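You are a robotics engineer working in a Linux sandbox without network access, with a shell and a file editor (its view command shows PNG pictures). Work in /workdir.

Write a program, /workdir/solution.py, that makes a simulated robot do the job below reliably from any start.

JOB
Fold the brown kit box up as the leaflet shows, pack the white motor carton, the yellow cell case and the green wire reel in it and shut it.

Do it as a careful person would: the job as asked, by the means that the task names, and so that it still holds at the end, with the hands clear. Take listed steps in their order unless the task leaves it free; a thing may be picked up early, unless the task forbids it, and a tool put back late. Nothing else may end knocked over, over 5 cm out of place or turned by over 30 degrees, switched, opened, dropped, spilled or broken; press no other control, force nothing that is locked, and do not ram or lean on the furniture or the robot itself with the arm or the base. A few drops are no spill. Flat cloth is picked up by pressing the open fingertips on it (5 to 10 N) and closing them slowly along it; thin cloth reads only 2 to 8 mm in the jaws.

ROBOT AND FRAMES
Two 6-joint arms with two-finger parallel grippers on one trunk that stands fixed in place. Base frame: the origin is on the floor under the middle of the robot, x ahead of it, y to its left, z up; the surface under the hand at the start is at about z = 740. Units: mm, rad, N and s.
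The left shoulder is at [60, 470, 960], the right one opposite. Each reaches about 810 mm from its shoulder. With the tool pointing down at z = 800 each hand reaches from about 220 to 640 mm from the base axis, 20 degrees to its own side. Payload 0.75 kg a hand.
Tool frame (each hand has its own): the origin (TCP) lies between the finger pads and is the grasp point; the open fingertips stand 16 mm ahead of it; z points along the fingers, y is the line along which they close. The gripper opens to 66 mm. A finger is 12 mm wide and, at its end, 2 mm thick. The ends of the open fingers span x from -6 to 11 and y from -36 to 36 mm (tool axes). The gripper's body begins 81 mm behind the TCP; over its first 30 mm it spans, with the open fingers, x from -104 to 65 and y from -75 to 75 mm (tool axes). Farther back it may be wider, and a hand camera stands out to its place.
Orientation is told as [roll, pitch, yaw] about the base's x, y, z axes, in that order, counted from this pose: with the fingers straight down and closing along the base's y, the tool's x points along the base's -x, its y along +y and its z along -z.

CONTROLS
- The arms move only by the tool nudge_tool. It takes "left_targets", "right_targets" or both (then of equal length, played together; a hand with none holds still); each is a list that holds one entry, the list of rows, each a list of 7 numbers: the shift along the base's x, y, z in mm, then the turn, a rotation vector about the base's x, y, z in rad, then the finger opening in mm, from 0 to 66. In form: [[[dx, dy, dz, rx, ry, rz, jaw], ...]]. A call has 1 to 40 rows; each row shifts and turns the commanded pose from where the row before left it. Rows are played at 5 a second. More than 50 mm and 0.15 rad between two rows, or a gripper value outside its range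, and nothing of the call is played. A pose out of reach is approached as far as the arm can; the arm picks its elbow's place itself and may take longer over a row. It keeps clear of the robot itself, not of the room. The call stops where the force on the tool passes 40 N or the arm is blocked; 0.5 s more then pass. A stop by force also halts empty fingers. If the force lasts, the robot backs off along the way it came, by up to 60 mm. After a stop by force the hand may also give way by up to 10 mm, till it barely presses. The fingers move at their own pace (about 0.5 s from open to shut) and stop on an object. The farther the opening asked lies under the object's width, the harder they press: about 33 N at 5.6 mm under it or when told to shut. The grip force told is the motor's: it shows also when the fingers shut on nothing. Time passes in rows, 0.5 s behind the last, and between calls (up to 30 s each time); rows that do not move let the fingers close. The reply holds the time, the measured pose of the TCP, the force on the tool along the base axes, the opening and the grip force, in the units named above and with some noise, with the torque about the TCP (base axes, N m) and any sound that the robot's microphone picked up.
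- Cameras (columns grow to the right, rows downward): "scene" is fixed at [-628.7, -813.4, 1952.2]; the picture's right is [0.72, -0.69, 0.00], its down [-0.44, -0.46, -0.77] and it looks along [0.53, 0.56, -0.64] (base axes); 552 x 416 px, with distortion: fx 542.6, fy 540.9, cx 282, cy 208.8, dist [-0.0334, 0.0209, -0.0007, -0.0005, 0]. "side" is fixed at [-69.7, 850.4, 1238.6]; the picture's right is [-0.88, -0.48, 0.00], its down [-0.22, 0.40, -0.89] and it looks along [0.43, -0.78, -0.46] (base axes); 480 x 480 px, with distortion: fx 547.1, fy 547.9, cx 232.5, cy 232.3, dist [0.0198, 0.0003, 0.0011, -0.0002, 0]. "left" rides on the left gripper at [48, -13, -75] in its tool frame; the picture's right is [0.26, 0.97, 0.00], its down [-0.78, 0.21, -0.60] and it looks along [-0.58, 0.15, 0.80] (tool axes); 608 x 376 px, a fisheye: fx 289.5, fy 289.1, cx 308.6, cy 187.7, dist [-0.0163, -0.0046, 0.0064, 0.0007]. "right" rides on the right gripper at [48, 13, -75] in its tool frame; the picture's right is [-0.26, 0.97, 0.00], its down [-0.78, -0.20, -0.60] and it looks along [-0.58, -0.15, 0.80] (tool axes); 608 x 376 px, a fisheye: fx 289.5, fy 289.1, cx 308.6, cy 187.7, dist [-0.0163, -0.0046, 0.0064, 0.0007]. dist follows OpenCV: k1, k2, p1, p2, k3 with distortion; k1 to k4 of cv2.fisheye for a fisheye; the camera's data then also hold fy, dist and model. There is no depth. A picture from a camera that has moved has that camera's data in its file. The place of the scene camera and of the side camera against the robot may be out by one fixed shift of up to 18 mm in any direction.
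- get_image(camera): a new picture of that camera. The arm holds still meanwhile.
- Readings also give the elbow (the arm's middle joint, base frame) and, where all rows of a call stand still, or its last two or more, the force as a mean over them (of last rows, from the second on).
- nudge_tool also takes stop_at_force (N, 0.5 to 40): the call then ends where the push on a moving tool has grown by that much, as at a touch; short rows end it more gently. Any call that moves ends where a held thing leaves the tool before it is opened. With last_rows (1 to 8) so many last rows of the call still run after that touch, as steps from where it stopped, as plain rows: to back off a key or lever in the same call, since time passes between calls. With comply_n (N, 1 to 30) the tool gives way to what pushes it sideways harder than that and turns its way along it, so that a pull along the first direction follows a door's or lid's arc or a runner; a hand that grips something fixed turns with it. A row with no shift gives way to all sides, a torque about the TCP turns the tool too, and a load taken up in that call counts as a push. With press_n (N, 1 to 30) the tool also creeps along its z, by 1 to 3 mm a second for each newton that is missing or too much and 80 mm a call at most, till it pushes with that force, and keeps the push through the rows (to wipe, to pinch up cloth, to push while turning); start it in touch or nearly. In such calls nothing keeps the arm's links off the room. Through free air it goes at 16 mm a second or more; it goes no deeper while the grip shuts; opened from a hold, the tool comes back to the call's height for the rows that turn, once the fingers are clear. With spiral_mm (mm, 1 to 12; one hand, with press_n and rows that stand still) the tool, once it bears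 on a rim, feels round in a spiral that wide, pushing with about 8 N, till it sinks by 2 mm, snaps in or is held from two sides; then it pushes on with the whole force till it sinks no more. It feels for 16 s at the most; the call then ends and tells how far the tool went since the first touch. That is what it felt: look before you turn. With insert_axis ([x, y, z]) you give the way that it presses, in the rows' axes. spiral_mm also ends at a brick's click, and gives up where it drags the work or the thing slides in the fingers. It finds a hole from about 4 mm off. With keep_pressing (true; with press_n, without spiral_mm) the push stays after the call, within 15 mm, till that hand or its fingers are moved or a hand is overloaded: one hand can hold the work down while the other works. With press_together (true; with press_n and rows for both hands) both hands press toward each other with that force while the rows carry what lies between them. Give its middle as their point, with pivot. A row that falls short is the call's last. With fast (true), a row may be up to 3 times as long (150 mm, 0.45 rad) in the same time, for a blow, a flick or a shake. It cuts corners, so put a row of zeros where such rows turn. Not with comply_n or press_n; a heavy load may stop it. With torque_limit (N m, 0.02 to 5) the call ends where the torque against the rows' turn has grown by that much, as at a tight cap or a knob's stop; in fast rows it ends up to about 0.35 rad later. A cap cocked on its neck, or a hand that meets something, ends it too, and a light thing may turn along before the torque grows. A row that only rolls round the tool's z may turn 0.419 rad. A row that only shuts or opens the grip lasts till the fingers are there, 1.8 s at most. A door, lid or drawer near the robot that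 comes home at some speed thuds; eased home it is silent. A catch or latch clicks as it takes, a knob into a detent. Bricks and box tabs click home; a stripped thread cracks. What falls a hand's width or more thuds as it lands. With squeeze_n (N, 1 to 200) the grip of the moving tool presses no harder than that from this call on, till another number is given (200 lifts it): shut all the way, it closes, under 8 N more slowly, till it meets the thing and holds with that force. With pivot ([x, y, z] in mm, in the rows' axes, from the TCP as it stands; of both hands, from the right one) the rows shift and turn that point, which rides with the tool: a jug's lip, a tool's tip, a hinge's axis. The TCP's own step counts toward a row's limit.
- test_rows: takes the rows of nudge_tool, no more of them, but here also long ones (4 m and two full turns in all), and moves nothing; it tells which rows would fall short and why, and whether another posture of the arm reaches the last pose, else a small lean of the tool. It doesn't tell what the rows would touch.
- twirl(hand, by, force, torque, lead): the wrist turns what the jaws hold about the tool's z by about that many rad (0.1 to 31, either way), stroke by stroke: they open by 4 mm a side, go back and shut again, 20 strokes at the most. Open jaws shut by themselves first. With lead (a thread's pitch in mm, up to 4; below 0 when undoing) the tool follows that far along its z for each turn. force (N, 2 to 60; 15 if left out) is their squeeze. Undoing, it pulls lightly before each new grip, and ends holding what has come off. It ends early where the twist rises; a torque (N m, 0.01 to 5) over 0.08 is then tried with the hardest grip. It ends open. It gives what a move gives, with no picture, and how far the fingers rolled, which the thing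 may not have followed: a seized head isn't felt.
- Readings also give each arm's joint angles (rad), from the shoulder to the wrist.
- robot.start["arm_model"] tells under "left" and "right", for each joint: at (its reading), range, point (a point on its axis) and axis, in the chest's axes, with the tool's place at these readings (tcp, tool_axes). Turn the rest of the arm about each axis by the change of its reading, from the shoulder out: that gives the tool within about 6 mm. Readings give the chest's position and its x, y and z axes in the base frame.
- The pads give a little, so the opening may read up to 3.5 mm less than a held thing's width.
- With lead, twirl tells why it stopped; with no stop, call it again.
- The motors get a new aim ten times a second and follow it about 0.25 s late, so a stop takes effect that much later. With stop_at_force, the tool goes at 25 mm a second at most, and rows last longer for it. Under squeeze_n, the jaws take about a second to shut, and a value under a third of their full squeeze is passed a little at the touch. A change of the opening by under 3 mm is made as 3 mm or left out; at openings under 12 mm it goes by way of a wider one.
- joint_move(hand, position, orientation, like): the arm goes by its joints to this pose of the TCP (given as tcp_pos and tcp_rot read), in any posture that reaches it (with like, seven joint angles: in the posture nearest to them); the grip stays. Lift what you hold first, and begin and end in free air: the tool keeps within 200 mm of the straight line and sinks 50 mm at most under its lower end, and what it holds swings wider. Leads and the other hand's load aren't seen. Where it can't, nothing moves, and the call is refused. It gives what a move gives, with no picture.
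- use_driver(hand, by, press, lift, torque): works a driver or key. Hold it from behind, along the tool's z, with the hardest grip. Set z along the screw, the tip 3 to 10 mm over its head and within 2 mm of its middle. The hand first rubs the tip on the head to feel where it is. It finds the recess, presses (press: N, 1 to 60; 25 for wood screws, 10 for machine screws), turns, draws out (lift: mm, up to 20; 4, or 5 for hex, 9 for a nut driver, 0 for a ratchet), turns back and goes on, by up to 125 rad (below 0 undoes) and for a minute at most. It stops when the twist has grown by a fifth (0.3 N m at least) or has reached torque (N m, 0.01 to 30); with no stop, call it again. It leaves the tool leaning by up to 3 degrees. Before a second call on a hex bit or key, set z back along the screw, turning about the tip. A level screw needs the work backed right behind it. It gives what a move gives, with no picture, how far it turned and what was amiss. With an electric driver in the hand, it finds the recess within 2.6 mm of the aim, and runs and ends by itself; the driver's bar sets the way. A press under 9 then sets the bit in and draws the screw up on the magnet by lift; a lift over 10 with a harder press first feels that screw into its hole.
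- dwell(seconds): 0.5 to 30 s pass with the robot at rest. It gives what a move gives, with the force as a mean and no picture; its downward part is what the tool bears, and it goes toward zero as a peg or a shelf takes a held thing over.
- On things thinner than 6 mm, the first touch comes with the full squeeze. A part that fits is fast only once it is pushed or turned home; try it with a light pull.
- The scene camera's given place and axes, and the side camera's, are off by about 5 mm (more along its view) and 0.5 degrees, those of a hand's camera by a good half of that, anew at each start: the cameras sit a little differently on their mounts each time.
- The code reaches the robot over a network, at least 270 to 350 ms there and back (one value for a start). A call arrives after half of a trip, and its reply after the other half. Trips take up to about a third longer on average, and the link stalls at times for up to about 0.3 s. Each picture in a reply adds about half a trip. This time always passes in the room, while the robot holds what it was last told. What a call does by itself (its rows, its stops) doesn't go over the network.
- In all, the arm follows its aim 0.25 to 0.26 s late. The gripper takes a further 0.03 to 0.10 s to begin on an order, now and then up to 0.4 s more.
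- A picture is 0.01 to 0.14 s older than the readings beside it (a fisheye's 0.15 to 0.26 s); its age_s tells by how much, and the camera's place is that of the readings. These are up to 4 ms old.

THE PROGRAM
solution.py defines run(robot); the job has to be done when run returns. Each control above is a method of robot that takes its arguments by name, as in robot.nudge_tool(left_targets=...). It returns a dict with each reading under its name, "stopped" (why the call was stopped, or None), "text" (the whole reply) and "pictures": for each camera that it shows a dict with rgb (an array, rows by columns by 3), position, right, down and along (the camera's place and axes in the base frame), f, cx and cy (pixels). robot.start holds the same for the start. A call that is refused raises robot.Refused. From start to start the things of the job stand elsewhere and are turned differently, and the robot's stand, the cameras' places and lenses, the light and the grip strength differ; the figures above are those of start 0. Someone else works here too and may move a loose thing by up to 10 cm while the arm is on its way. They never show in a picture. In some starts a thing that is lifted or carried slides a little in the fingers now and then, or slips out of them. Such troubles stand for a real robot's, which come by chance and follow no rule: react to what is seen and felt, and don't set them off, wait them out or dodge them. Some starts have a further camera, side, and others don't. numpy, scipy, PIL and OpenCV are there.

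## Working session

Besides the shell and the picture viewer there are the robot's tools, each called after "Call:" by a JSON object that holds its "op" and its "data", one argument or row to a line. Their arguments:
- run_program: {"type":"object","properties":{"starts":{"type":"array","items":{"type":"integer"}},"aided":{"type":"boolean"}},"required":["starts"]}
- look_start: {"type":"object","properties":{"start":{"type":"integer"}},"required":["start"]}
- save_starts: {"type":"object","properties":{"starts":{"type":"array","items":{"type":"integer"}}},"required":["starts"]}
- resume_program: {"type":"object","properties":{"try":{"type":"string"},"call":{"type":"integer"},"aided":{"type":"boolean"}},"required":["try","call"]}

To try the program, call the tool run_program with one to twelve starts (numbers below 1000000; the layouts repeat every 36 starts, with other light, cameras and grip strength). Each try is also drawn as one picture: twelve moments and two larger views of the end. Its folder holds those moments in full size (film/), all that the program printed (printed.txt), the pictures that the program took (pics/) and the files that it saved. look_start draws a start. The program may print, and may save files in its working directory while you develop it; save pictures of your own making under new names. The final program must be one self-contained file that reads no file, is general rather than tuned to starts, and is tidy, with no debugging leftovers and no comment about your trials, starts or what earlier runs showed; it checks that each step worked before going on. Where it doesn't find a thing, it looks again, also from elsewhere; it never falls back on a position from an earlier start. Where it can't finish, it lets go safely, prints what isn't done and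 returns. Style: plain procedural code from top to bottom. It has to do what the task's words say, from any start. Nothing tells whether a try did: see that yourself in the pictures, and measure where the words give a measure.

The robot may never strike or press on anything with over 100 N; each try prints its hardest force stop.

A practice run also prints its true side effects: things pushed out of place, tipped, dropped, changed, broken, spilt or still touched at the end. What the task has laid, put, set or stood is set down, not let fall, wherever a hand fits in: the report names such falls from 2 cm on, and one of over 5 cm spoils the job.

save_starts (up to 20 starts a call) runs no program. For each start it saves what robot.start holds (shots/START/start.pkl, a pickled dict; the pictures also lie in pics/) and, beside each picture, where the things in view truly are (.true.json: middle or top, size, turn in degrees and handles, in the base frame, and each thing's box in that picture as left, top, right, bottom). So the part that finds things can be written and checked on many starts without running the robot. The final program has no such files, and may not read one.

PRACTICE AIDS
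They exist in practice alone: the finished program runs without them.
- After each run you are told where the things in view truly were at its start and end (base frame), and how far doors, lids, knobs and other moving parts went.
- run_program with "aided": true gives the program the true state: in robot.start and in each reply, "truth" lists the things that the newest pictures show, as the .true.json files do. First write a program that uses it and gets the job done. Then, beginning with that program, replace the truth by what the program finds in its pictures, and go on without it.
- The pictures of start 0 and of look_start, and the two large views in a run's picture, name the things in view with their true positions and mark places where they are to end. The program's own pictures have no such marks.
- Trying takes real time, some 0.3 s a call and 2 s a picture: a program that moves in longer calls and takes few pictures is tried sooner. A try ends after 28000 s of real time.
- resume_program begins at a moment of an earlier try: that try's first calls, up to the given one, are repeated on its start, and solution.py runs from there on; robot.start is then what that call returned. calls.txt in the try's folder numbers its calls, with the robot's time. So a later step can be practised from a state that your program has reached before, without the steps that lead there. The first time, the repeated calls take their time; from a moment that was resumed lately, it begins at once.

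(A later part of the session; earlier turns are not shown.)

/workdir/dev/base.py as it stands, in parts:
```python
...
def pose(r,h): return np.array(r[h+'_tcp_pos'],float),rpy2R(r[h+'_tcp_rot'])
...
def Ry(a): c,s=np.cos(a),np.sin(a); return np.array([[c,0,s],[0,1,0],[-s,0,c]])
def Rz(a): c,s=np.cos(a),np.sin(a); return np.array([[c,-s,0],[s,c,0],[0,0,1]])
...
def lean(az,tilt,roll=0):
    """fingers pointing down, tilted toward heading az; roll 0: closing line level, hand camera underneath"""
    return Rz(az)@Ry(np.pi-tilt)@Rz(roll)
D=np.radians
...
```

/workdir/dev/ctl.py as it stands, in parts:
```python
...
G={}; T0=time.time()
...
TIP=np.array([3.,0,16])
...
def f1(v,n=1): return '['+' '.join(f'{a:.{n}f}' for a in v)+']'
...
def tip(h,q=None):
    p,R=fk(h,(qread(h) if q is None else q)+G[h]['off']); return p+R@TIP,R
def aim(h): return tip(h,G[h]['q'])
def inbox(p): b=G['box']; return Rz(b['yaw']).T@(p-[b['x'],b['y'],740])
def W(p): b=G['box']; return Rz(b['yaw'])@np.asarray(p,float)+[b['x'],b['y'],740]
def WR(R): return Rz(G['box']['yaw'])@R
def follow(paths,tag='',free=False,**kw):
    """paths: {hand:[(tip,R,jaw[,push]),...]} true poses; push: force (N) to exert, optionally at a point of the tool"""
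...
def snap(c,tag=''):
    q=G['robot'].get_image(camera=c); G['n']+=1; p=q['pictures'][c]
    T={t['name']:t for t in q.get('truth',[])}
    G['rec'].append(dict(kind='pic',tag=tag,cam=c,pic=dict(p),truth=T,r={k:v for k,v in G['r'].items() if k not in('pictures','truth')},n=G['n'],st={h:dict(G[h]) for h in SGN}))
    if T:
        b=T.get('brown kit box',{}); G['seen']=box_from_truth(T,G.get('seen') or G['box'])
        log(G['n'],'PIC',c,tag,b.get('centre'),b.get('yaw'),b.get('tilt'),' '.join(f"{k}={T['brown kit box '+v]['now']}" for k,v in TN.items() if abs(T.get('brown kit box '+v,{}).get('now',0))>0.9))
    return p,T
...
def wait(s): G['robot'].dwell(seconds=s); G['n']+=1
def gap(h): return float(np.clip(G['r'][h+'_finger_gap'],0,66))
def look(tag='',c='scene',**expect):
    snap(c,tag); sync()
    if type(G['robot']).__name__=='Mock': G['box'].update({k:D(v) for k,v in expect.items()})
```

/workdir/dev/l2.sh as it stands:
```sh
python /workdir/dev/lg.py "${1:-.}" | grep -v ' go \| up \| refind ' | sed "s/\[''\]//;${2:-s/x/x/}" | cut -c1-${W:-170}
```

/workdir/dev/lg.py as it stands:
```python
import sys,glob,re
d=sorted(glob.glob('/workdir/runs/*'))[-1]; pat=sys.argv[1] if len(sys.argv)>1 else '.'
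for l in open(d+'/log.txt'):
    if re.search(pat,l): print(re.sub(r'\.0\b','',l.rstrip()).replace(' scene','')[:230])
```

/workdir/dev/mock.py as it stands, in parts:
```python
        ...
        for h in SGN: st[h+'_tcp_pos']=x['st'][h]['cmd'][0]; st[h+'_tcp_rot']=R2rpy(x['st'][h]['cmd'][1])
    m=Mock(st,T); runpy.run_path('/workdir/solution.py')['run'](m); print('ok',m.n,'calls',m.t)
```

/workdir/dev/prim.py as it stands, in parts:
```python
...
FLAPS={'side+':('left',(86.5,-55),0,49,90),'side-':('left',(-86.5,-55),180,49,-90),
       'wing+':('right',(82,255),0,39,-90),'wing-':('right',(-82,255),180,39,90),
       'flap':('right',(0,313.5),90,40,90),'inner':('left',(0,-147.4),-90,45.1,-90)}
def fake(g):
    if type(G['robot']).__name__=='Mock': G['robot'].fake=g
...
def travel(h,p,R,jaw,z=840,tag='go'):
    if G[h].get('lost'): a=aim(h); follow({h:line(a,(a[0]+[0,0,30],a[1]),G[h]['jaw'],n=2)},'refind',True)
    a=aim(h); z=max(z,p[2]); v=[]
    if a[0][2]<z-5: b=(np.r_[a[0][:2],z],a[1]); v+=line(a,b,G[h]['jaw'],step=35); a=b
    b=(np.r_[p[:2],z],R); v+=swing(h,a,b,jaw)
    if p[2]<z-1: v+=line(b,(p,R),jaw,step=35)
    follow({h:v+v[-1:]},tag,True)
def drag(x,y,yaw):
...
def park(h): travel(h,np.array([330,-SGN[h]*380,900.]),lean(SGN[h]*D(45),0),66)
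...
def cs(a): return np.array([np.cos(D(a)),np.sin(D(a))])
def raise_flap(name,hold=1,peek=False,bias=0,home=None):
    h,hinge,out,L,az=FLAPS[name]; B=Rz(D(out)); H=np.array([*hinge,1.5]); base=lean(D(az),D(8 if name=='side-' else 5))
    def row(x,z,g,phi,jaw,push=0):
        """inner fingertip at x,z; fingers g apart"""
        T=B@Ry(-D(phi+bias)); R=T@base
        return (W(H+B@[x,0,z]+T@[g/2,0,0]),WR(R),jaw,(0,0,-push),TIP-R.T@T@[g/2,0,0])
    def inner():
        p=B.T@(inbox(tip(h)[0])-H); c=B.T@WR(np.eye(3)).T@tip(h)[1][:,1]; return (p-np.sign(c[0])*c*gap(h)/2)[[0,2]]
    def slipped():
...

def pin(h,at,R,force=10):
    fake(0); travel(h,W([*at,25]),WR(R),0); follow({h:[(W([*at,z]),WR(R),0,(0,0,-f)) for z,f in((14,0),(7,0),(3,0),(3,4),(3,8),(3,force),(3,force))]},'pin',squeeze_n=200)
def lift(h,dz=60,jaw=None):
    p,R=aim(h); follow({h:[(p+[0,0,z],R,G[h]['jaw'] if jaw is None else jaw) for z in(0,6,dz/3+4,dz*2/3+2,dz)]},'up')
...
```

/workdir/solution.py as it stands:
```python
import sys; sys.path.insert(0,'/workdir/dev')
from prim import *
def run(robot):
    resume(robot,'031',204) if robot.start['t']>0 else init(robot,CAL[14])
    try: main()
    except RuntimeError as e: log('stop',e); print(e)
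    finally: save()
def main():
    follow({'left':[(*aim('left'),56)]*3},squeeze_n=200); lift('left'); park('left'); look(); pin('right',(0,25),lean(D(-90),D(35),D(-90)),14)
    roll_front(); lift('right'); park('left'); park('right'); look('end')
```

View /workdir/m.png

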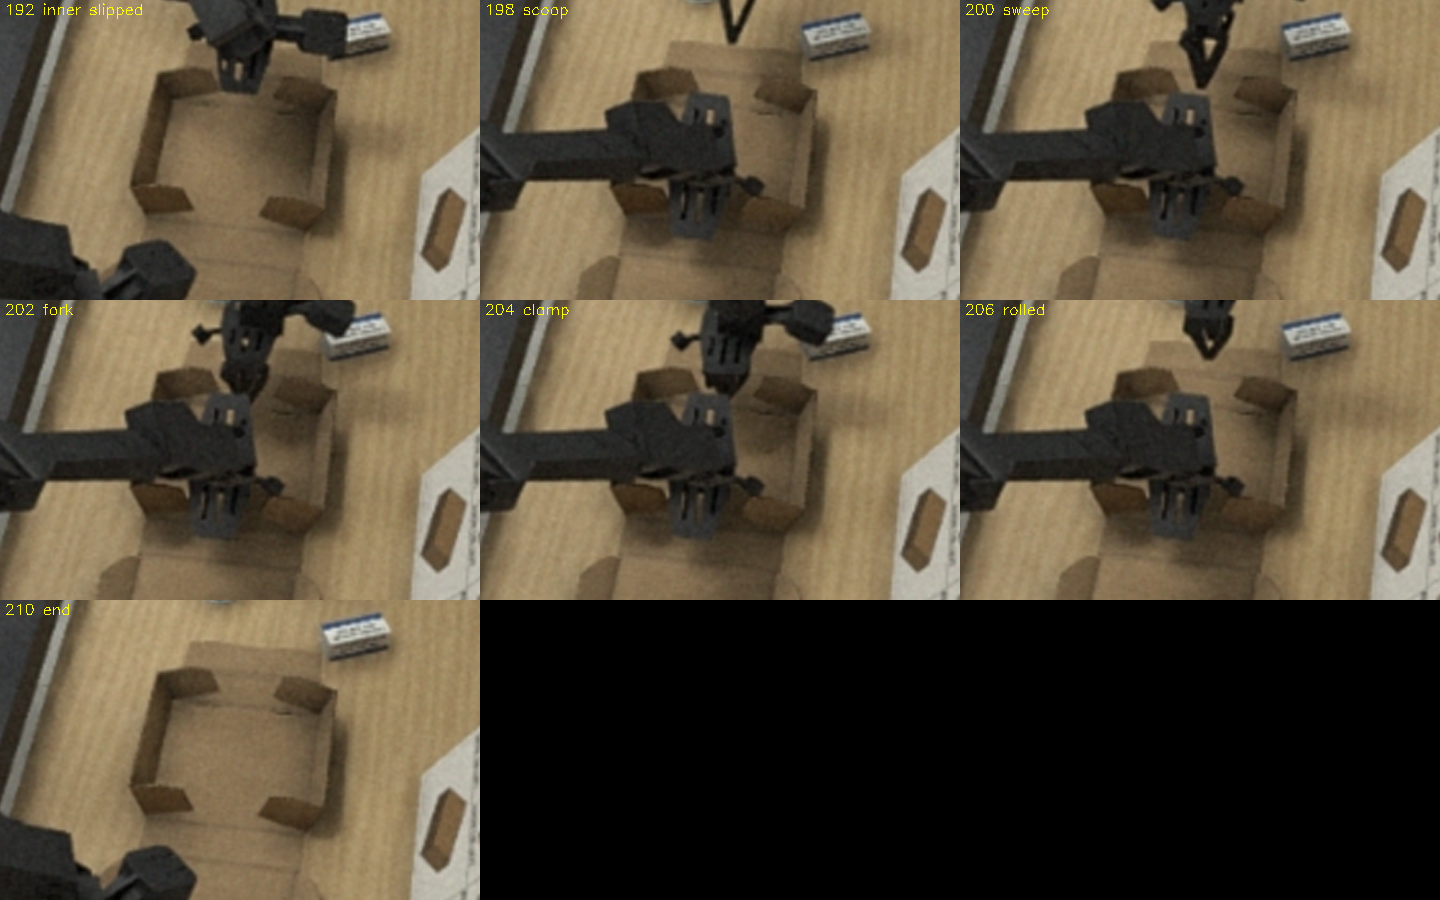

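```bash
cd /workdir/dev; cp prim.py prim_old.py; python - <<'E'
s=open('prim.py').read()
new='''def start_flap(name,bias=0,peek=False):
    h,hinge,out,L,az=FLAPS[name]; B=Rz(D(out)); H=np.array([*hinge,1.5]); base=lean(D(az),D(8 if name=='side-' else 5)); d=3 if name=='inner' else 8
    def row(x,z,g,phi,jaw,push=0):
        """inner fingertip at x,z; fingers g apart"""
        T=B@Ry(-D(phi+bias)); R=T@base
        return (W(H+B@[x,0,z]+T@[g/2,0,0]),WR(R),jaw,(0,0,-push),TIP-R.T@T@[g/2,0,0])
    def inner():
        p=B.T@(inbox(tip(h)[0])-H); c=B.T@WR(np.eye(3)).T@tip(h)[1][:,1]; return (p-np.sign(c[0])*c*gap(h)/2)[[0,2]]
    def slipped():
        follow({h:[(aim(h)[0]+[0,0,z],aim(h)[1],G[h]['jaw']) for z in(6,20,45)]},'slip'); look(name+' slipped'); return False
    g=L+d+2; x0=-d-5; travel(h,*row(x0+6,14,g,-5,min(66,g+6))[:3]); fake(g-2)
    follow({h:[row(x0+6,z,g,-5,min(66,g+6)) for z in(9,6,4)]+[row(x0+x,3.2,g,-5,j,2) for x,j in((6,g+6),(4,g+3),(2,g),(0,g),(0,g))]},'butt',squeeze_n=200)
    t=-np.degrees(3/g)-.3
    follow({h:[row(x0,1.5,g,t,j,p) for j,p in((g,5),(g,10),(g,14),(L-8,14),(L-8,14))]+[row(x0,1.5,g,p,L-8,14) for p in(-2,-.5,2,5)]},'pinch',squeeze_n=7)
    g=gap(h); x=inner()[0]-1
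    if g<L-5: return slipped()
    follow({h:[row(x,1.5,g,p,L-10,14) for p in(8,12,16,20,24)]},'lift',squeeze_n=11)
    if peek: snap('scene',f'{name} lifted')
    g=gap(h); x,z=inner()
    if g<L-7: return slipped()
    root=x+max(g+1.5-L,0)/cs(24)[0]; w=L*cs(10)[0]; g0=min(66,w+d+8); x1=root+w+6-g0; fake(w+2)
    v=[row(x,1.5,g,p,g+3,10) for p in(18,13,9)]+[row(x,3,g,9,g+3)]+[row(x-(g0-g)/2,5,g0,9,g0)]*2
    v+=[row(x1,z,g0,-1.5,g0) for z in(6,5,3)]+[row(x1,1.5,g0,-1.5,g0,p) for p in(5,10,14)]
    follow({h:v},'regrip',squeeze_n=200)
    follow({h:[row(x1,1.5,g0,-1.5,w-12,14)]*3},'squeeze',squeeze_n=12); g=gap(h); x=inner()[0]
    follow({h:[row(x,1.5,g,p,w-12,14) for p in np.linspace(-1.5,48,11)[1:]]},'lever')
    if peek: snap('scene',f'{name} levered')
    g=gap(h); x,z=inner()
    if g<w-9: return slipped()
    follow({h:[row(x,1.5,g,p,g+3,10) for p in(42,36,30,24)]+[row(x,3,g,20,g+8)]+[row(x-4,z,g+10,p,min(66,g+14)) for z,p in((6,16),(6,12),(20,6),(45,0),(70,0))]},'off',squeeze_n=200)
    look(name+' rest',**{name:30}); return True
def pusher(h,name,R,at,slope):
    """rows for a shut finger that folds a flap over its crease: angle of the flap, clearance outward, share of the force"""
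    _,hinge,out,L,_=FLAPS[name]; B=Rz(D(out)); H=np.array([*hinge,1.5]); H[int(name!='flap')]=at
    def row(a,clear=0,share=1,depth=7.):
        c,s=cs(a); turn=90+np.degrees(np.arctan(slope)); r=L-depth*np.hypot(1,slope)
        x,z=(L*c+1.5*s+3+slope*depth,L*s-1.5*c-depth) if a<turn else (r*c+4.5*s,r*s-4.5*c)
        f=share*(.16*a+2.8)/57.3*1000/(L if a<turn else r)*L**0*(1 if L>45 else .88); fx,fz=(-f*s,f*c) if a>105 else (-max(f,5*share),-1.5*share)
        return (W(H+B@[x+clear,0,z]),WR(R),0,WR(B)@[fx,0,fz])
    return row
def push_over(kind,top=160,hold=2,peek=False):
    if kind=='flap':
        pin('left',(0,185),lean(D(90),D(35)),14); rows={'right':pusher('right','flap',lean(D(-90),D(15)),0,.1)}
    else:
        at=0 if kind=='side' else 235; near='+' if np.cos(G['box']['yaw'])<0 else '-'; far='+-'.replace(near,'')
        rows={'left':pusher('left',kind+near,lean(D(90),D(33)),at,.65),'right':pusher('right',kind+far,lean(D(-90),D(33)),at,.65)}
    fake(0); each=lambda keys,tag:follow({h:[f(*k) for k in keys] for h,f in rows.items()},tag,squeeze_n=200)
    for h,f in rows.items(): p,R=f(28,16,0,12)[:2]; travel(h,p+[0,0,8],R,0)
    each([(28,c,s,12) for c,s in((16,0),(10,0),(5,0),(2,.3),(0,.7))]+[(a,0,1,np.interp(a,[28,90],[12,7])) for a in np.linspace(28,100,13)[1:]],'raise')
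    if peek: snap('scene','raised')
    each([(a,) for a in np.r_[np.linspace(100,top,11)[1:],top]],'over')
    if peek: snap('scene','over')
    wait(hold); each([(a,0,(a-90)/70) for a in np.linspace(top,90,9)[1:]]+[(90,c,0,dp) for c,dp in((6,7),(14,5),(24,-10),(40,-35))],'release')
    if kind=='flap': lift('left')
    look(kind+' pushed')
'''
s=s[:s.index("def raise_flap(")]+new+s[s.index("def pin(h,"):]
open('prim.py','w').write(s)
E
cd /workdir; python - <<'E'
s=open('solution.py').read()
s=s[:s.index('def main')].replace("'031',204","'023',14")+'''def main():
    park('right')
    for n in('side+','side-'): any(start_flap(n,t,True) for t in(0,-1,1))
    push_over('side',peek=True); park('left')
    for n in('wing+','wing-'): any(start_flap(n,t,True) for t in(0,-1,1))
    push_over('wing',peek=True); park('left')
    any(start_flap('flap',t,True) for t in(0,-1,1))
    push_over('flap',170,peek=True); park('left'); park('right'); look('end')
'''
open('solution.py','w').write(s)
E
python dev/mock.py 14 023 14
```

```text
call 20 {'left rail low'} [ 0.9  0.7  1.9 -1.8  0.5  0.9]
call 22 {'left fast'} [ 0.7  0.6  1.3  0.1  1.  -0.9]
right cannot reach [543.36  79.49 840.  ]
ok 24 calls 31.800000000000004
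```

```bash
cd /workdir; python - <<'E'
s=open('dev/prim.py').read()
s=s.replace("far='+-'.replace(near,'')\n","far='+-'.replace(near,'')\n        if W([0,at,0])[1]>0: near,far=far,near\n")
open('dev/prim.py','w').write(s)
E
python dev/mock.py 14 023 14; grep -n ' go ' /tmp/mock/log.txt | wc -l
```

```text
call 20 {'left rail low'} [ 0.9  0.7  1.9 -1.8  0.5  0.9]
call 22 {'left fast'} [ 0.7  0.6  1.3  0.1  1.  -0.9]
call 26 {'hands 16 rail rail'} [ 0.6  0.7  1.5  0.7  0.7 -1.4] [ 1.   0.7  1.4  0.6  0.5 -1. ]
call 28 {'hands 2 d405 rail'} [ 0.7  0.8  1.6  0.8  0.6 -1.5] [ 1.   0.9  1.3  0.6  0.5 -1.1]
call 31 {'hands 2 d405 rail'} [ 0.6  0.7  1.3  0.6  0.8 -1.3] [ 1.1  0.6  1.5  0.5  0.5 -0.9]
call 52 {'right rail low'} [ 0.9  0.7  2.  -1.9  0.5  1. ]
call 54 {'right fast'} [ 0.6  0.6  1.5  0.1  1.  -1.1]
call 60 {'hands 7 d405 rail'} [ 1.1  1.2  0.8  0.3  0.7 -0.7] [ 0.5  0.7  1.8  0.9  0.6 -1.9]
call 63 {'hands 9 rail d405'} [ 1.2  0.9  1.   0.3  0.7 -0.5] [ 0.4  0.6  1.5  0.7  0.8 -1.6]
call 82 {'hands 4 d405 d405'} [ 0.6  0.5  1.9  0.4  0.5 -1.4]
call 85 {'hands 3 d405 d405'} [ 0.4  0.2  2.1  0.4  0.7 -1.5]
ok 90 calls 130.60000000000002
16
```

```bash
cd /workdir; python - <<'E'
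s=open('dev/prim.py').read()
s=s.replace("lean(D(90),D(33)),at,.65","lean(D(90),D(36)),at-8,.68").replace("lean(D(-90),D(33)),at,.65","lean(D(-90),D(36)),at+8,.68")
s=s.replace("pin('left',(0,185),lean(D(90),D(35)),14); rows={'right':pusher('right','flap',lean(D(-90),D(15)),0,.1)}","pin('left',(0,150),lean(D(90),D(38)),14); rows={'right':pusher('right','flap',lean(D(-90),D(22)),0,0)}")
open('dev/prim.py','w').write(s)
E
python dev/mock.py 14 023 14
```

```text
call 20 {'left rail low'} [ 0.9  0.7  1.9 -1.8  0.5  0.9]
call 22 {'left fast'} [ 0.7  0.6  1.3  0.1  1.  -0.9]
call 52 {'right rail low'} [ 0.9  0.7  2.  -1.9  0.5  1. ]
call 54 {'right fast'} [ 0.6  0.6  1.5  0.1  1.  -1.1]
ok 90 calls 131.20000000000002
```

Call:
{"op": "resume_program", "data": {
  "try": "023_start14",
  "call": 14,
  "aided": true
}}

```text
start 14: the program ran to its end; ended at 150 s after 39 calls; force stops 0; side effects: none; picture: runs/034_start14/film.png
truly, at the start (base frame, mm): brown kit box middle [398.0, -18.0, 741.0], turned 173.0 degrees; white motor carton middle [512.0, 276.0, 755.0], turned -154.0 degrees; brown kit box inside top [398.0, -20.0, 743.0], turned 173.0 degrees; yellow cell case middle [334.0, -409.0, 751.0], turned -22.0 degrees; green wire reel middle [361.0, 366.0, 754.0], turned 20.0 degrees; brown kit box back wall middle [385.0, -133.0, 741.0], turned to -0.0 degrees (shut 90.0, open 0.0); brown kit box right back ear middle [274.0, -120.0, 741.0], turned to 0.0 degrees (shut 90.0, open 0.0); brown kit box right front ear middle [301.0, 111.0, 741.0], turned to -0.0 degrees (shut 90.0, open 0.0); brown kit box inner wall middle [418.0, 153.0, 741.0], turned to 0.0 degrees (shut 90.0, open 0.0); brown kit box wall top middle [415.0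, 125.0, 741.0], turned to -0.0 degrees (shut 90.0, open 0.0); brown kit box front wall middle [411.0, 98.0, 741.0], turned to -0.0 degrees (shut 90.0, open 0.0); brown kit box lid middle [372.0, -244.0, 741.0], turned to 0.0 degrees (shut 90.0, open 0.0); brown kit box right lid wing middle [271.0, -235.0, 741.0], turned to 0.0 degrees (shut 90.0, open 0.0); brown kit box right side middle [288.0, -5.0, 741.0], turned to 0.0 degrees (shut 90.0, open 0.0); brown kit box left back ear middle [495.0, -146.0, 741.0], turned to 0.0 degrees (shut 90.0, open 0.0); brown kit box left lid wing middle [472.0, -259.0, 741.0], turned to 0.0 degrees (shut 90.0, open 0.0)
truly, at the end (base frame, mm): brown kit box middle [384.0, 78.0, 742.0], turned -177.0 degrees; white motor carton middle [512.0, 276.0, 755.0], turned -154.0 degrees; brown kit box inside top [384.0, 76.0, 743.0], turned -177.0 degrees; yellow cell case middle [334.0, -409.0, 751.0], turned -22.0 degrees; green wire reel middle [361.0, 366.0, 754.0], turned 20.0 degrees; brown kit box left side middle [492.0, 84.0, 752.0], turned to 26.1 degrees (shut 90.0, open 0.0); brown kit box right side middle [275.0, 71.0, 752.0], turned to 25.8 degrees (shut 90.0, open 0.0); brown kit box left front ear middle [485.0, 201.0, 752.0], turned to 0.0 degrees (shut 90.0, open 0.0); brown kit box right back ear middle [282.0, -44.0, 752.0], turned to 0.0 degrees (shut 90.0, open 0.0); brown kit box left back ear middle [499.0, -32.0, 752.0], turned to 0.0 degrees (shut 90.0, open 0.0); brown kit box right front ear middle [269.0, 188.0, 752.0], turned to 0.0 degrees (shut 90.0, open 0.0); brown kit box front wall middle [377.0, 194.0, 742.0], turned to 0.1 degrees (shut 90.0, open 0.0); brown kit box back wall middle [391.0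, -39.0, 742.0], turned to -0.0 degrees (shut 90.0, open 0.0); brown kit box wall top middle [375.0, 221.0, 742.0], turned to 0.1 degrees (shut 90.0, open 0.0); brown kit box inner wall middle [374.0, 249.0, 742.0], turned to -0.0 degrees (shut 90.0, open 0.0); brown kit box right lid wing middle [296.0, -159.0, 742.0], turned to 0.3 degrees (shut 90.0, open 0.0)
truly, parts that move: brown kit box back wall turns from 90 (shut) to 0 (open) degrees: -0 at the start, -0 to -0 on the way, -0 at the end; brown kit box right back ear turns from 90 (shut) to 0 (open) degrees: 0 at the start, 0 to 0 on the way, 0 at the end; brown kit box right front ear turns from 90 (shut) to 0 (open) degrees: -0 at the start, -0 to -0 on the way, 0 at the end; brown kit box inner wall turns from 90 (shut) to 0 (open) degrees: 0 at the start, 0 to 0 on the way, -0 at the end; brown kit box wall top turns from 90 (shut) to 0 (open) degrees: -0 at the start, -0 to 0.2 on the way, 0.1 at the end; brown kit box front wall turns from 90 (shut) to 0 (open) degrees: -0 at the start, -0 to 0.3 on the way, 0.1 at the end; brown kit box lid turns from 90 (shut) to 0 (open) degrees: 0 at the start, 0 to 0 on the way, 0 at the end; brown kit box right lid wing turns from 90 (shut) to 0 (open) degrees: 0 at the start, 0 to 0.3 on the way, 0.3 at the end
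short
```

```bash
cd /workdir; W=190 sh dev/l2.sh 'PIC|slip|pinch|lift|lever|raise|over|stop|release'
```

```text
18 pinch l [102.5 -57.7 3.8] d[-0.4 -2.7 -1.7] r[-0.3 -0.2 -0.1] F[4 -6 15] g57.4
19 lift l [96 -59.2 8.9] d[-3.1 -4.2 -5.8] r[-0.5 0.7 -0.5] F[3 -5 10] g38.4
20 PIC side+ lifted [386, 79, 741] -180 0 side+=2.2
21 slip l [97.3 -56.5 64.2] d[-1.8 -1.5 4.5] r[0.3 0.2 0.2] F[1 -1 -5] g38.4
22 PIC side+ slipped [385, 79, 742] -179 0 side+=2.2
25 pinch l [108 -56.6 3.3] d[5 -1.6 -1.8] r[-0.6 -0.5 -0.1] F[11 -9 22] g55.1
26 lift l [105.3 -56.9 11.5] d[0.4 -1.9 -2.2] r[-0.1 0 -0.5] F[8 -6 16] g52.8
27 PIC side+ lifted [385, 80, 741] -179 0 side+=31.3
30 lever l [100.9 -58.6 17.9] d[1.7 -3.6 -4.4] r[-0.1 0.2 -1.7] F[10 -8 15] g44.5
31 PIC side+ levered [388, 79, 741] -179 0 side+=60.4
33 PIC side+ rest [391, 78, 742] -179 0 side+=25.8
36 pinch l [-106.9 -56.7 4.4] d[-4 -1.7 -1.2] r[-0.2 0.8 -0.2] F[-13 7 11] g52.1
37 lift l [-101.6 -57.3 10.1] d[2.1 -2.3 -3.5] r[-0.4 -0.4 0.5] F[-5 4 7] g38.4
38 PIC side- lifted [388, 77, 742] -179 0 side+=25.8 side-=6.4
39 slip l [-105 -52.4 59.2] d[-1.3 2.6 0.6] r[-0 0.1 -0.3] F[1 -0 -5] g39.5
40 PIC side- slipped [387, 78, 742] -178 0 side+=25.8 side-=6.4
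43 pinch l [-107.5 -55.8 3.4] d[-4.5 -0.8 -1.7] r[-0.4 0.6 -0.3] F[-12 8 11] g46.7
44 lift l [-105.7 -55.7 11.3] d[-1.1 -0.7 -0.8] r[-0.4 -0.3 0] F[-7 5 13] g46.4
45 PIC side- lifted [385, 78, 741] -178 0 side+=25.8 side-=31.6
48 lever l [-99.5 -53.4 19.7] d[-0.3 1.6 -1.7] r[-0 -0.2 1.2] F[-1 2 18] g44.5
49 PIC side- levered [386, 77, 741] -177 0 side+=25.8 side-=59.9
51 PIC side- rest [384, 78, 742] -177 0 side+=25.8 side-=26.1
stop short
```

```bash
cd /workdir/dev; python - <<'E'
s=open('prim.py').read()
new='''def pusher(name,R,at):
    """rows for the outer pad as it folds a flap over its crease: angle of the flap, clearance outward, share of the force"""
    _,hinge,out,L,_=FLAPS[name]; B=Rz(D(out)); H=np.array([*hinge,1.5]); H[int(name!='flap')]=at; corner=5*np.hypot(*R[:2,2])
    def row(a,clear=0,share=1,rise=0,depth=8.):
        c,s=cs(a); r=L-depth; g=np.interp(a,[40,95],[64,18])
        x,z=(L*c+1.5*s,L*s-1.5*c-depth+corner) if a<90 else (r*c+1.5*s,r*s-1.5*c+corner)
        f=share*(.16*a+2.8)*17.5/(L if a<90 else r)*(1 if L>45 else .88); fx,fz=(-f*s,f*c) if a>90 else (-max(f,5*share),0)
        return (W(H+B@[x+clear-g/2,0,z+rise]),WR(R),g,WR(B)@[fx,0,fz],TIP+R.T@B@[g/2,0,0])
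    return row
def push_over(kind,top=160,hold=2,peek=False):
    if kind=='flap':
        pin('left',(0,150),lean(D(90),D(38)),14); rows={'right':pusher('flap',lean(D(180),D(3)),0)}
    else:
        at=0 if kind=='side' else 235; near='+' if np.cos(G['box']['yaw'])<0 else '-'; far='+-'.replace(near,'')
        if W([0,at,0])[1]>0: near,far=far,near
        rows={'left':pusher(kind+near,lean(D(90),D(36)),at-8),'right':pusher(kind+far,lean(D(-90),D(36)),at+8)}
    fake(0); each=lambda keys,tag:follow({h:[f(*k) for k in keys] for h,f in rows.items()},tag,squeeze_n=200)
    for h,f in rows.items(): p,R,g=f(26,10,0,25)[:3]; travel(h,p,R,g)
    each([(26,c,s,z,10) for c,s,z in((10,0,12),(10,0,3),(9,0,0),(5,0,0),(2,.3,0),(0,.7,0))]+[(a,0,1,0,np.interp(a,[26,90],[10,8])) for a in np.linspace(26,100,15)[1:]],'raise')
    if peek: snap('scene','raised')
    each([(a,) for a in np.r_[np.linspace(100,top,11)[1:],top]],'over')
    if peek: snap('scene','over')
    wait(hold); each([(a,0,(a-95)/65) for a in np.linspace(top,95,9)[1:]]+[(95,c,0,z) for c,z in((6,0),(10,2),(11,12),(11,30),(11,55))],'release')
    if kind=='flap': lift('left')
    look(kind+' pushed')
'''
s=s[:s.index("def pusher(")]+new+s[s.index("def pin(h,"):]
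open('prim.py','w').write(s)
E
cd /workdir; python - <<'E'
s=open('solution.py').read()
s=s[:s.index('def main')].replace("'023',14","'034',51")+'''def main():
    drag(400,85,np.pi); look()
    push_over('side',peek=True); park('left')
    for n in('wing+','wing-'): any(start_flap(n,t) for t in(-.7,-1.2,0))
    push_over('wing',peek=True); park('left')
    any(start_flap('flap',t) for t in(-.7,-1.2,0))
    push_over('flap',170,peek=True); park('left'); park('right'); look('end')
'''
open('solution.py','w').write(s)
E
python dev/mock.py 14 034 51
```

```text
call 11 {'hands 12 d405 d405'} [ 0.6  0.7  1.7  0.9  0.6 -1.7] [ 0.9  0.9  1.3  0.7  0.5 -1.2]
call 14 {'hands 13 d405 rail'} [ 0.5  0.6  1.4  0.7  0.8 -1.4] [ 1.   0.6  1.4  0.6  0.6 -1. ]
call 32 {'right rail low'} [ 0.8  0.7  2.  -1.8  0.5  0.9]
call 33 {'right fast'} [ 0.6  0.6  1.4  0.1  1.  -1.1]
call 35 {'hands 18 rail rail'} [ 1.1  0.9  1.1  0.5  0.5 -0.8]
call 39 {'hands 4 d405 d405'} [ 1.   1.1  0.9  0.5  0.7 -0.8] [ 0.5  0.7  1.8  1.   0.6 -2. ]
call 42 {'hands 16 rail d405'} [ 1.1  0.8  1.   0.4  0.7 -0.7] [ 0.4  0.5  1.6  0.8  0.8 -1.7]
call 59 {'hands 20 d405 rail'} [ 0.7  0.6  1.7 -0.   0.7  0.7]
ok 67 calls 113.80000000000001
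```

Call:
{"op": "resume_program", "data": {
  "try": "034_start14",
  "call": 51,
  "aided": true
}}

```text
start 14: the program ran to its end; ended at 437 s after 111 calls; force stops 4, the hardest at 40 N; side effects: none; picture: runs/035_start14/film.png
truly, at the start (base frame, mm): brown kit box middle [398.0, -18.0, 741.0], turned 173.0 degrees; white motor carton middle [512.0, 276.0, 755.0], turned -154.0 degrees; brown kit box inside top [398.0, -20.0, 743.0], turned 173.0 degrees; yellow cell case middle [334.0, -409.0, 751.0], turned -22.0 degrees; green wire reel middle [361.0, 366.0, 754.0], turned 20.0 degrees; brown kit box back wall middle [385.0, -133.0, 741.0], turned to -0.0 degrees (shut 90.0, open 0.0); brown kit box right back ear middle [274.0, -120.0, 741.0], turned to 0.0 degrees (shut 90.0, open 0.0); brown kit box right front ear middle [301.0, 111.0, 741.0], turned to -0.0 degrees (shut 90.0, open 0.0); brown kit box inner wall middle [418.0, 153.0, 741.0], turned to 0.0 degrees (shut 90.0, open 0.0); brown kit box wall top middle [415.0, 125.0, 741.0], turned to -0.0 degrees (shut 90.0, open 0.0); brown kit box front wall middle [411.0, 98.0, 741.0], turned to -0.0 degrees (shut 90.0, open 0.0); brown kit box lid middle [372.0, -244.0, 741.0], turned to 0.0 degrees (shut 90.0, open 0.0); brown kit box right lid wing middle [271.0, -235.0, 741.0], turned to 0.0 degrees (shut 90.0, open 0.0); brown kit box right side middle [288.0, -5.0, 741.0], turned to 0.0 degrees (shut 90.0, open 0.0); brown kit box left back ear middle [495.0, -146.0, 741.0], turned to 0.0 degrees (shut 90.0, open 0.0); brown kit box left lid wing middle [472.0, -259.0, 741.0], turned to 0.0 degrees (shut 90.0, open 0.0)
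truly, at the end (base frame, mm): brown kit box middle [336.0, 96.0, 742.0], turned 173.0 degrees; white motor carton middle [526.0, 276.0, 755.0], turned -155.0 degrees; brown kit box inside top [336.0, 94.0, 743.0], turned 173.0 degrees; yellow cell case middle [334.0, -409.0, 751.0], turned -22.0 degrees; green wire reel middle [361.0, 366.0, 754.0], turned 20.0 degrees; brown kit box inner wall middle [355.0, 266.0, 742.0], turned to 0.0 degrees (shut 90.0, open 0.0); brown kit box wall top middle [352.0, 239.0, 742.0], turned to 0.2 degrees (shut 90.0, open 0.0); brown kit box lid flap middle [300.0, -213.0, 761.0], turned to 99.5 degrees (shut 90.0, open 0.0); brown kit box right front ear middle [251.0, 224.0, 763.0], turned to 0.0 degrees (shut 90.0, open 0.0); brown kit box front wall middle [349.0, 211.0, 741.0], turned to -0.0 degrees (shut 90.0, open 0.0); brown kit box left front ear middle [452.0, 200.0, 759.0], turned to -0.2 degrees (shut 90.0, open 0.0); brown kit box left lid wing middle [402.0, -144.0, 757.0], turned to 52.2 degrees (shut 90.0, open 0.0); brown kit box lid middle [310.0, -130.0, 741.0], turned to 0.0 degrees (shut 90.0, open 0.0); brown kit box right lid wing middle [221.0, -123.0, 759.0], turned to 68.0 degrees (shut 90.0, open 0.0); brown kit box right side middle [237.0, 107.0, 763.0], turned to 59.3 degrees (shut 90.0, open 0.0); brown kit box left side middle [439.0, 84.0, 759.0], turned to 45.4 degrees (shut 90.0, open 0.0)
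truly, parts that move: brown kit box back wall turns from 90 (shut) to 0 (open) degrees: -0 at the start, -0.3 to 0.1 on the way, -0 at the end; brown kit box right back ear turns from 90 (shut) to 0 (open) degrees: 0 at the start, 0 to 0 on the way, -0 at the end; brown kit box right front ear turns from 90 (shut) to 0 (open) degrees: -0 at the start, -0 to -0 on the way, 0 at the end; brown kit box inner wall turns from 90 (shut) to 0 (open) degrees: 0 at the start, 0 to 0.1 on the way, 0 at the end; brown kit box wall top turns from 90 (shut) to 0 (open) degrees: -0 at the start, -0 to 0.3 on the way, 0.2 at the end; brown kit box front wall turns from 90 (shut) to 0 (open) degrees: -0 at the start, -0.2 to 0.3 on the way, -0 at the end; brown kit box lid turns from 90 (shut) to 0 (open) degrees: 0 at the start, -0.1 to 2.1 on the way, 0 at the end; brown kit box right lid wing turns from 90 (shut) to 0 (open) degrees: 0 at the start, 0 to 131.5 on the way, 68 at the end
```

```bash
cd /workdir; W=190 sh dev/l2.sh 'PIC|slip|lift|lever|raise|over|stop|release'
```

```text
57 PIC  [400, 83, 742] -179 0
60 raise l [-65.1 -5.7 40.9] d[6.8 2.3 -4.2] r[-0.3 -0.5 -0.6] F[-12 4 -4] g19 | r [59.2 13.6 44.4] d[-12.7 5.6 -0.6] r[-0 0.7 -1.3] F[10 9 3] g19
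61 PIC raised [355, 68, 742] -172 0 side+=73.9 side-=54
62 over l [-37.6 -5.7 18.7] d[1.9 2.3 -1.2] r[-0.1 -1 0.4] F[-8 2 20] g21.3 | r [30.2 20.3 5.6] d[-9.2 12.3 -14.3] r[1.6 0.3 -0.5] F[8 9 8] g17.9
63 PIC over [326, 62, 741] -168 0 side+=59.9 side-=38
65 release l [-46.5 -6.1 34.1] d[39.9 1.9 -66.3] r[-0.7 -0.7 -0.9] F[1 -0 0] g18.6 | r [42.6 13.7 33] d[-43.8 5.7 -67.4] r[0.3 0.6 -0.7] F[-2 -2 -0] g18.2 stopped in row 4 (left hand): the h
66 PIC side pushed [338, 70, 742] -171 0 side+=59.9 side-=49.1
72 pinch r [106.2 260.5 1.1] d[12.8 5.5 -3.8] r[1.6 7.5 0.5] F[5 2 10] g55.9 stopped in row 3 (right hand): the force on the tool passed its limit at 40 N (the readings are from after the st
73 lift r [103.3 255.8 8.8] d[0.4 0.8 -5.2] r[-0.2 0.4 0.4] F[7 3 2] g29.3
74 slip r [98.3 250.9 66.5] d[-4.7 -4.1 7.5] r[-1.4 1.2 -0.6] F[1 -0 -5] g29.3
75 PIC wing+ slipped [337, 73, 742] -171 0
79 pinch r [99.2 255.7 1.8] d[5.8 0.7 -2.8] r[0.5 7.6 -0.5] F[-1 -0 0] g58.1 stopped in row 4 (right hand): the force on the tool passed its limit at 40 N (the readings are from after the st
80 lift r [96.9 255.7 10.4] d[0.8 0.7 -3.9] r[-0.3 -0.1 0.3] F[6 3 2] g28.1
81 slip r [93 251.1 67.6] d[-3.1 -3.9 8.4] r[-1.6 0.9 -0.5] F[2 1 -5] g28.1
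82 PIC wing+ slipped [337, 74, 741] -171 0
87 lift r [91.7 258.9 11.3] d[0.1 3.9 -1.5] r[0.5 -0.1 0.5] F[12 7 22] g46.7
90 lever r [88.2 259.5 16] d[0.9 4.5 -4.1] r[0 0.2 1.5] F[13 8 17] g37.2
92 PIC wing+ rest [347, 80, 742] -171 0 wing+=27.2
96 lift r [-93 257.2 8.2] d[0.3 2.2 -2] r[0.5 -0.7 -1.2] F[-8 -5 10] g30
97 slip r [-95.6 255 59.3] d[-2.3 0 4.1] r[0.2 0.1 -0.6] F[1 2 -5] g28.5
98 PIC wing- slipped [344, 80, 742] -172 0 wing+=27.2
102 lift r [-93.2 256.8 7.3] d[1.8 1.8 -3.1] r[0.7 -0.9 -1.2] F[-4 -4 13] g27.7
103 slip r [-96.5 254.9 56.6] d[-1.5 -0.1 1.2] r[0.4 0.1 -0.6] F[-2 0 -5] g28.5
104 PIC wing- slipped [344, 80, 742] -173 0 wing+=27.2
108 lift r [-94 255.4 11.3] d[-0.8 0.4 -0.9] r[-0.1 -0.3 -1] F[-11 -6 10] g41.8
111 lever r [-85.8 253 17.9] d[2.2 -2 0.2] r[-0.6 -1.3 -1.8] F[-5 -5 18] g37.2
113 PIC wing- rest [342, 76, 742] -176 0 side-=45.5 wing+=27.2 wing-=25
116 raise l [52.4 222.6 31.1] d[-16.7 -4.4 -4.2] r[-0.4 0.5 0] F[8 -9 3] g19.8 | r [-64.4 240.4 32.9] d[4.7 -2.6 -2.3] r[0.6 -0.3 1.2] F[-13 -2 -4] g19.8
117 PIC raised [348, 81, 742] -178 0 side+=59.5 side-=45.5 wing+=131.5 wing-=101.5
118 over l [25.3 216.9 2.3] d[-19.1 -10.1 -14.1] r[-2 0.6 0.1] F[6 -18 16] g18.6 | r [-39 240.2 12.6] d[5.4 -2.8 -3.9] r[0.8 -1.2 0.4] F[-3 1 23] g20.5
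119 PIC over [330, 91, 742] 173 0 side+=59.4 side-=45.5 wing+=68.1 wing-=45.1
121 release l [41.9 221.7 17.2] d[-40.9 -5.3 -73.2] r[-1.1 0.4 -0] F[3 -5 0] g18.6 | r [-48.2 242.1 23.4] d[34.6 -0.9 -67] r[0.9 -0.8 1.3] F[-0 0 0] g17.5 stopped in row 5 (right hand): the 
122 PIC wing pushed [333, 87, 741] 174 0 side+=59.4 side-=45.5 wing+=68.1 wing-=52.3
128 pinch r [3.7 331.5 2.2] d[3.7 6.1 -2.7] r[-9.5 -1.6 0.2] F[-0 -6 6] g57.8 stopped in row 3 (right hand): the force on the tool passed its limit at 40 N (the readings are from after the s
129 lift r [3 325.6 12.4] d[3 -2.6 -2] r[-0.8 -0.7 -0.4] F[4 6 2] g31.5
130 slip r [-1.4 320.3 68.8] d[-1.4 -8 9.3] r[-1.7 0.5 0.2] F[-0 2 -6] g31.5
131 PIC flap slipped [333, 87, 741] 174 0 wing+=68.1 wing-=52.3
135 pinch r [-1 332.3 1.4] d[-1 6.9 -3.2] r[-7.2 -0.3 -0] F[1 -0 -2] g57 stopped in row 4 (right hand): the force on the tool passed its limit at 40 N (the readings are from after the stop);
136 lift r [4.4 325.2 13.7] d[4.4 -4 -0.3] r[-0.9 -0.4 -0.5] F[3 7 2] g30
137 slip r [-0.3 320.5 68.7] d[-0.3 -8.7 9.7] r[-1.9 0.7 0.1] F[-0 1 -5] g30
138 PIC flap slipped [333, 91, 742] 174 0 wing+=68.1 wing-=52.3
143 lift r [-0.2 325.8 11] d[-0.2 1.1 -0.9] r[0 -0 -0.4] F[0 9 18] g41.4
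146 lever r [2.9 323 16.6] d[2.9 3.3 -3.5] r[0.1 -0.8 -0.8] F[1 11 17] g37.2
148 PIC flap rest [335, 97, 742] 173 0 wing+=68 wing-=52.2 flap=26.4
152 raise r [0.6 294 37.3] d[0.6 -6.5 3.8] r[-1.5 0.3 -0.3] F[0 10 2] g18.6
153 PIC raised [335, 97, 742] 173 0 side+=59.3 side-=45.4 wing+=68 wing-=52.2 lid=2.1 flap=108.2
154 over r [4.2 270 6.6] d[4.2 -3.3 -2.1] r[-0.4 -0.2 0] F[2 3 10] g17.9
155 PIC over [335, 97, 742] 173 0 side+=59.3 side-=45.4 wing+=68 wing-=52.2 flap=172
157 release r [0 314.4 92.8] d[0 0.2 4.1] r[-0.4 0.7 0] F[-0 1 -5] g17.9
159 PIC flap pushed [336, 96, 742] 173 0 side+=59.3 side-=45.4 wing+=68 wing-=52.2 flap=99.5
162 PIC end [336, 96, 742] 173 0 side+=59.3 side-=45.4 wing+=68 wing-=52.2 flap=99.5
```

```bash
cd /workdir; python dev/lg.py '^(6[7-9]|7[0-9]|8[3-6]|12[3-8]) ' | cut -c1-110; python - <<'E'
import pickle
R=pickle.load(open('/workdir/runs/035_start14/rec.pkl','rb'))
for x in R:
    if x['n'] in(65,72) and x['kind']=='move': print(x['r']['stopped'])
E
```

```text
67 refind l [-117 2.8 78.5] d[-5.8 5.3 14.4] r[1.6 1.1 0.5] F[-1 1 -4] g18.6
68 go l [-39.3 -306.8 159.2] d[3 0.2 -0.8] r[0.7 -0.9 -0.4] F[-6 4 -2] g65.7
69 refind r [-27.6 -1.8 78.9] d[-7.5 -6.3 15.9] r[-1.4 1.1 -0.4] F[-1 -0 -5] g18.2
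70 go r [103.9 258.8 9.7] d[4.5 3.8 -3.3] r[0.2 -0.3 0] F[-1 -2 4] g55.1
71 butt r [106.4 260.7 1] d[13 5.7 -1.2] r[1.5 -1.9 0.5] F[23 14 28] g52.4
72 pinch r [106.2 260.5 1.1] d[12.8 5.5 -3.8] r[1.6 7.5 0.5] F[5 2 10] g55.9 stopped in row 3 (right hand): th
73 lift r [103.3 255.8 8.8] d[0.4 0.8 -5.2] r[-0.2 0.4 0.4] F[7 3 2] g29.3
74 slip r [98.3 250.9 66.5] d[-4.7 -4.1 7.5] r[-1.4 1.2 -0.6] F[1 -0 -5] g29.3
75 PIC wing+ slipped [337, 73, 742] -171 0
76 refind r [97 255.3 96.7] d[-4 -3.8 7.6] r[-1.5 1 -0.4] F[1 0 -5] g29.3
77 go r [101.4 254.3 9.6] d[2 -0.7 -3.3] r[0.7 -0.3 0.2] F[-1 -1 4] g55.1
78 butt r [101.6 255.9 1.8] d[8.2 0.9 -0.2] r[0.9 -1.3 -0.3] F[19 8 21] g52.4
79 pinch r [99.2 255.7 1.8] d[5.8 0.7 -2.8] r[0.5 7.6 -0.5] F[-1 -0 0] g58.1 stopped in row 4 (right hand): th
83 refind r [91.9 251.8 97.2] d[-3.1 -4 8] r[-1.5 1 -0.6] F[1 1 -5] g28.1
84 go r [101.7 255.4 10.9] d[2.3 0.4 -2.5] r[0.8 -0.3 0.1] F[-0 -2 4] g55.1
85 butt r [95.1 257.4 1.4] d[1.7 2.4 -1.2] r[0.9 -0.6 -0.3] F[11 4 7] g49.8
86 pinch r [94.6 257.6 4.1] d[1.2 2.6 -1] r[0.6 -0.2 0.2] F[13 8 23] g48.3
123 refind l [-10.2 242.1 61.3] d[-0.4 6.1 14.1] r[1.1 0.7 0.5] F[1 -2 -4] g18.6
124 go l [29.1 -291.2 166.4] d[-5.5 -0.8 6.4] r[0.6 1.4 -0.5] F[-7 3 -2] g66.1
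125 refind r [-107.7 234.3 65.4] d[-5.6 -5.1 12] r[-1.6 1 -1.1] F[-0 -1 -5] g17.5
126 go r [2.5 332.6 8.6] d[2.5 1.2 -4.4] r[-1.3 -1.2 0.5] F[-1 -1 4] g56.2
127 butt r [3.9 333.1 2] d[3.9 7.8 -0.3] r[0 -1.5 0.2] F[9 23 26] g54.3
128 pinch r [3.7 331.5 2.2] d[3.7 6.1 -2.7] r[-9.5 -1.6 0.2] F[-0 -6 6] g57.8 stopped in row 3 (right hand): t
stopped in row 4 (left hand): the held thing left the tool; the commanded pose is now the measured one
stopped in row 3 (right hand): the force on the tool passed its limit at 40 N (the readings are from after the stop); the commanded pose is now the measured one
```

```bash
cd /workdir/dev; python - <<'E'
from ctl import *
R=pickle.load(open('/workdir/runs/035_start14/rec.pkl','rb'))
for x in R:
    if x['n'] in(69,70,71,77,78,84,85,93,94,126,127,140,141) and x['kind']=='move':
        A=x['st']['right']; r=x['r']; q=ik('right',*pose(r,'right'),like=qof(r,'right')); qc=ik('right',*A['cmd'],like=q)
        print(x['n'],x['tag'],'mid',f1(A['mid']*1e3,0),'way',f1(A['way'],0),'qc-q',f1((qc-q)*1e3,0),'err',f1(A['err']*1e3,0),'dz',f1(A['cmd'][0]-pose(r,'right')[0],0),r['right_force'])
E
```

```text
69 refind mid [0 -2 1 -7 4 7] way [1 -1 -1 -1 1 1] qc-q [3 -48 -24 3 1 3] err [-2 -10 -28 -4 5 12] dz [5 11 39] [0.6, 0.1, -4.8]
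70 go mid [-0 -1 7 -4 -3 4] way [-1 1 1 -1 -1 1] qc-q [-3 4 -13 3 3 0] err [-0 1 19 3 -14 -3] dz [3 3 1] [0.8, 2.1, 4.1]
71 butt mid [-0 -1 7 -4 -3 4] way [-1 1 -1 1 1 -1] qc-q [-14 15 -36 0 -24 -4] err [11 -8 18 6 31 -3] dz [15 11 2] [-20.2, -17.6, 27.6]
77 go mid [6 5 2 -11 3 10] way [1 1 1 -1 -1 1] qc-q [-6 -8 6 18 -11 -18] err [10 12 -6 -15 7 18] dz [1 0 2] [1.1, 0.7, 3.9]
78 butt mid [6 5 2 -11 3 10] way [-1 1 -1 1 1 -1] qc-q [-22 4 -15 5 -26 -23] err [12 -3 3 8 28 10] dz [13 5 2] [-17.8, -10.9, 21.4]
84 go mid [13 12 -1 -11 9 17] way [1 1 1 1 -1 -1] qc-q [-11 -11 8 27 -18 -31] err [8 8 -3 -15 8 18] dz [3 1 3] [0.2, 1.8, 4.4]
85 butt mid [13 12 -1 -11 9 17] way [-1 1 -1 1 1 -1] qc-q [-17 -10 -6 25 -22 -36] err [1 4 -4 -12 18 16] dz [9 5 5] [-10.2, -5.2, 7.4]
93 go mid [6 5 5 -15 3 10] way [-1 1 1 1 -1 -1] qc-q [-6 -4 -16 20 -2 -6] err [-10 -17 22 -6 -13 -14] dz [5 4 7] [0.7, 0.0, 3.1]
94 butt mid [6 5 5 -15 3 10] way [1 -1 1 1 -1 0] qc-q [-0 -56 -1 17 -11 -4] err [-3 0 1 0 3 -5] dz [9 9 30] [11.7, 6.9, -3.5]
126 go mid [-4 8 9 -16 -2 6] way [1 1 1 -1 -1 1] qc-q [20 -7 -9 -74 13 103] err [-19 9 13 95 -24 -112] dz [1 3 3] [1.6, 1.1, 4.5]
127 butt mid [-4 8 9 -16 -2 6] way [1 1 -1 -1 1 1] qc-q [28 8 -38 -49 -3 77] err [-21 -9 18 63 9 -80] dz [7 16 4] [-11.5, -22.2, 25.6]
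140 go mid [-17 19 3 -23 3 8] way [-1 1 1 -1 -1 1] qc-q [17 -22 5 26 -11 -7] err [-10 14 -7 -12 7 9] dz [-2 8 7] [1.3, 1.2, 3.7]
141 butt mid [-17 19 3 -23 3 8] way [1 1 -1 -1 1 1] qc-q [35 -12 -19 44 -16 -9] err [-16 1 5 -24 18 4] dz [-1 21 8] [-6.2, -17.7, 15.5]
```

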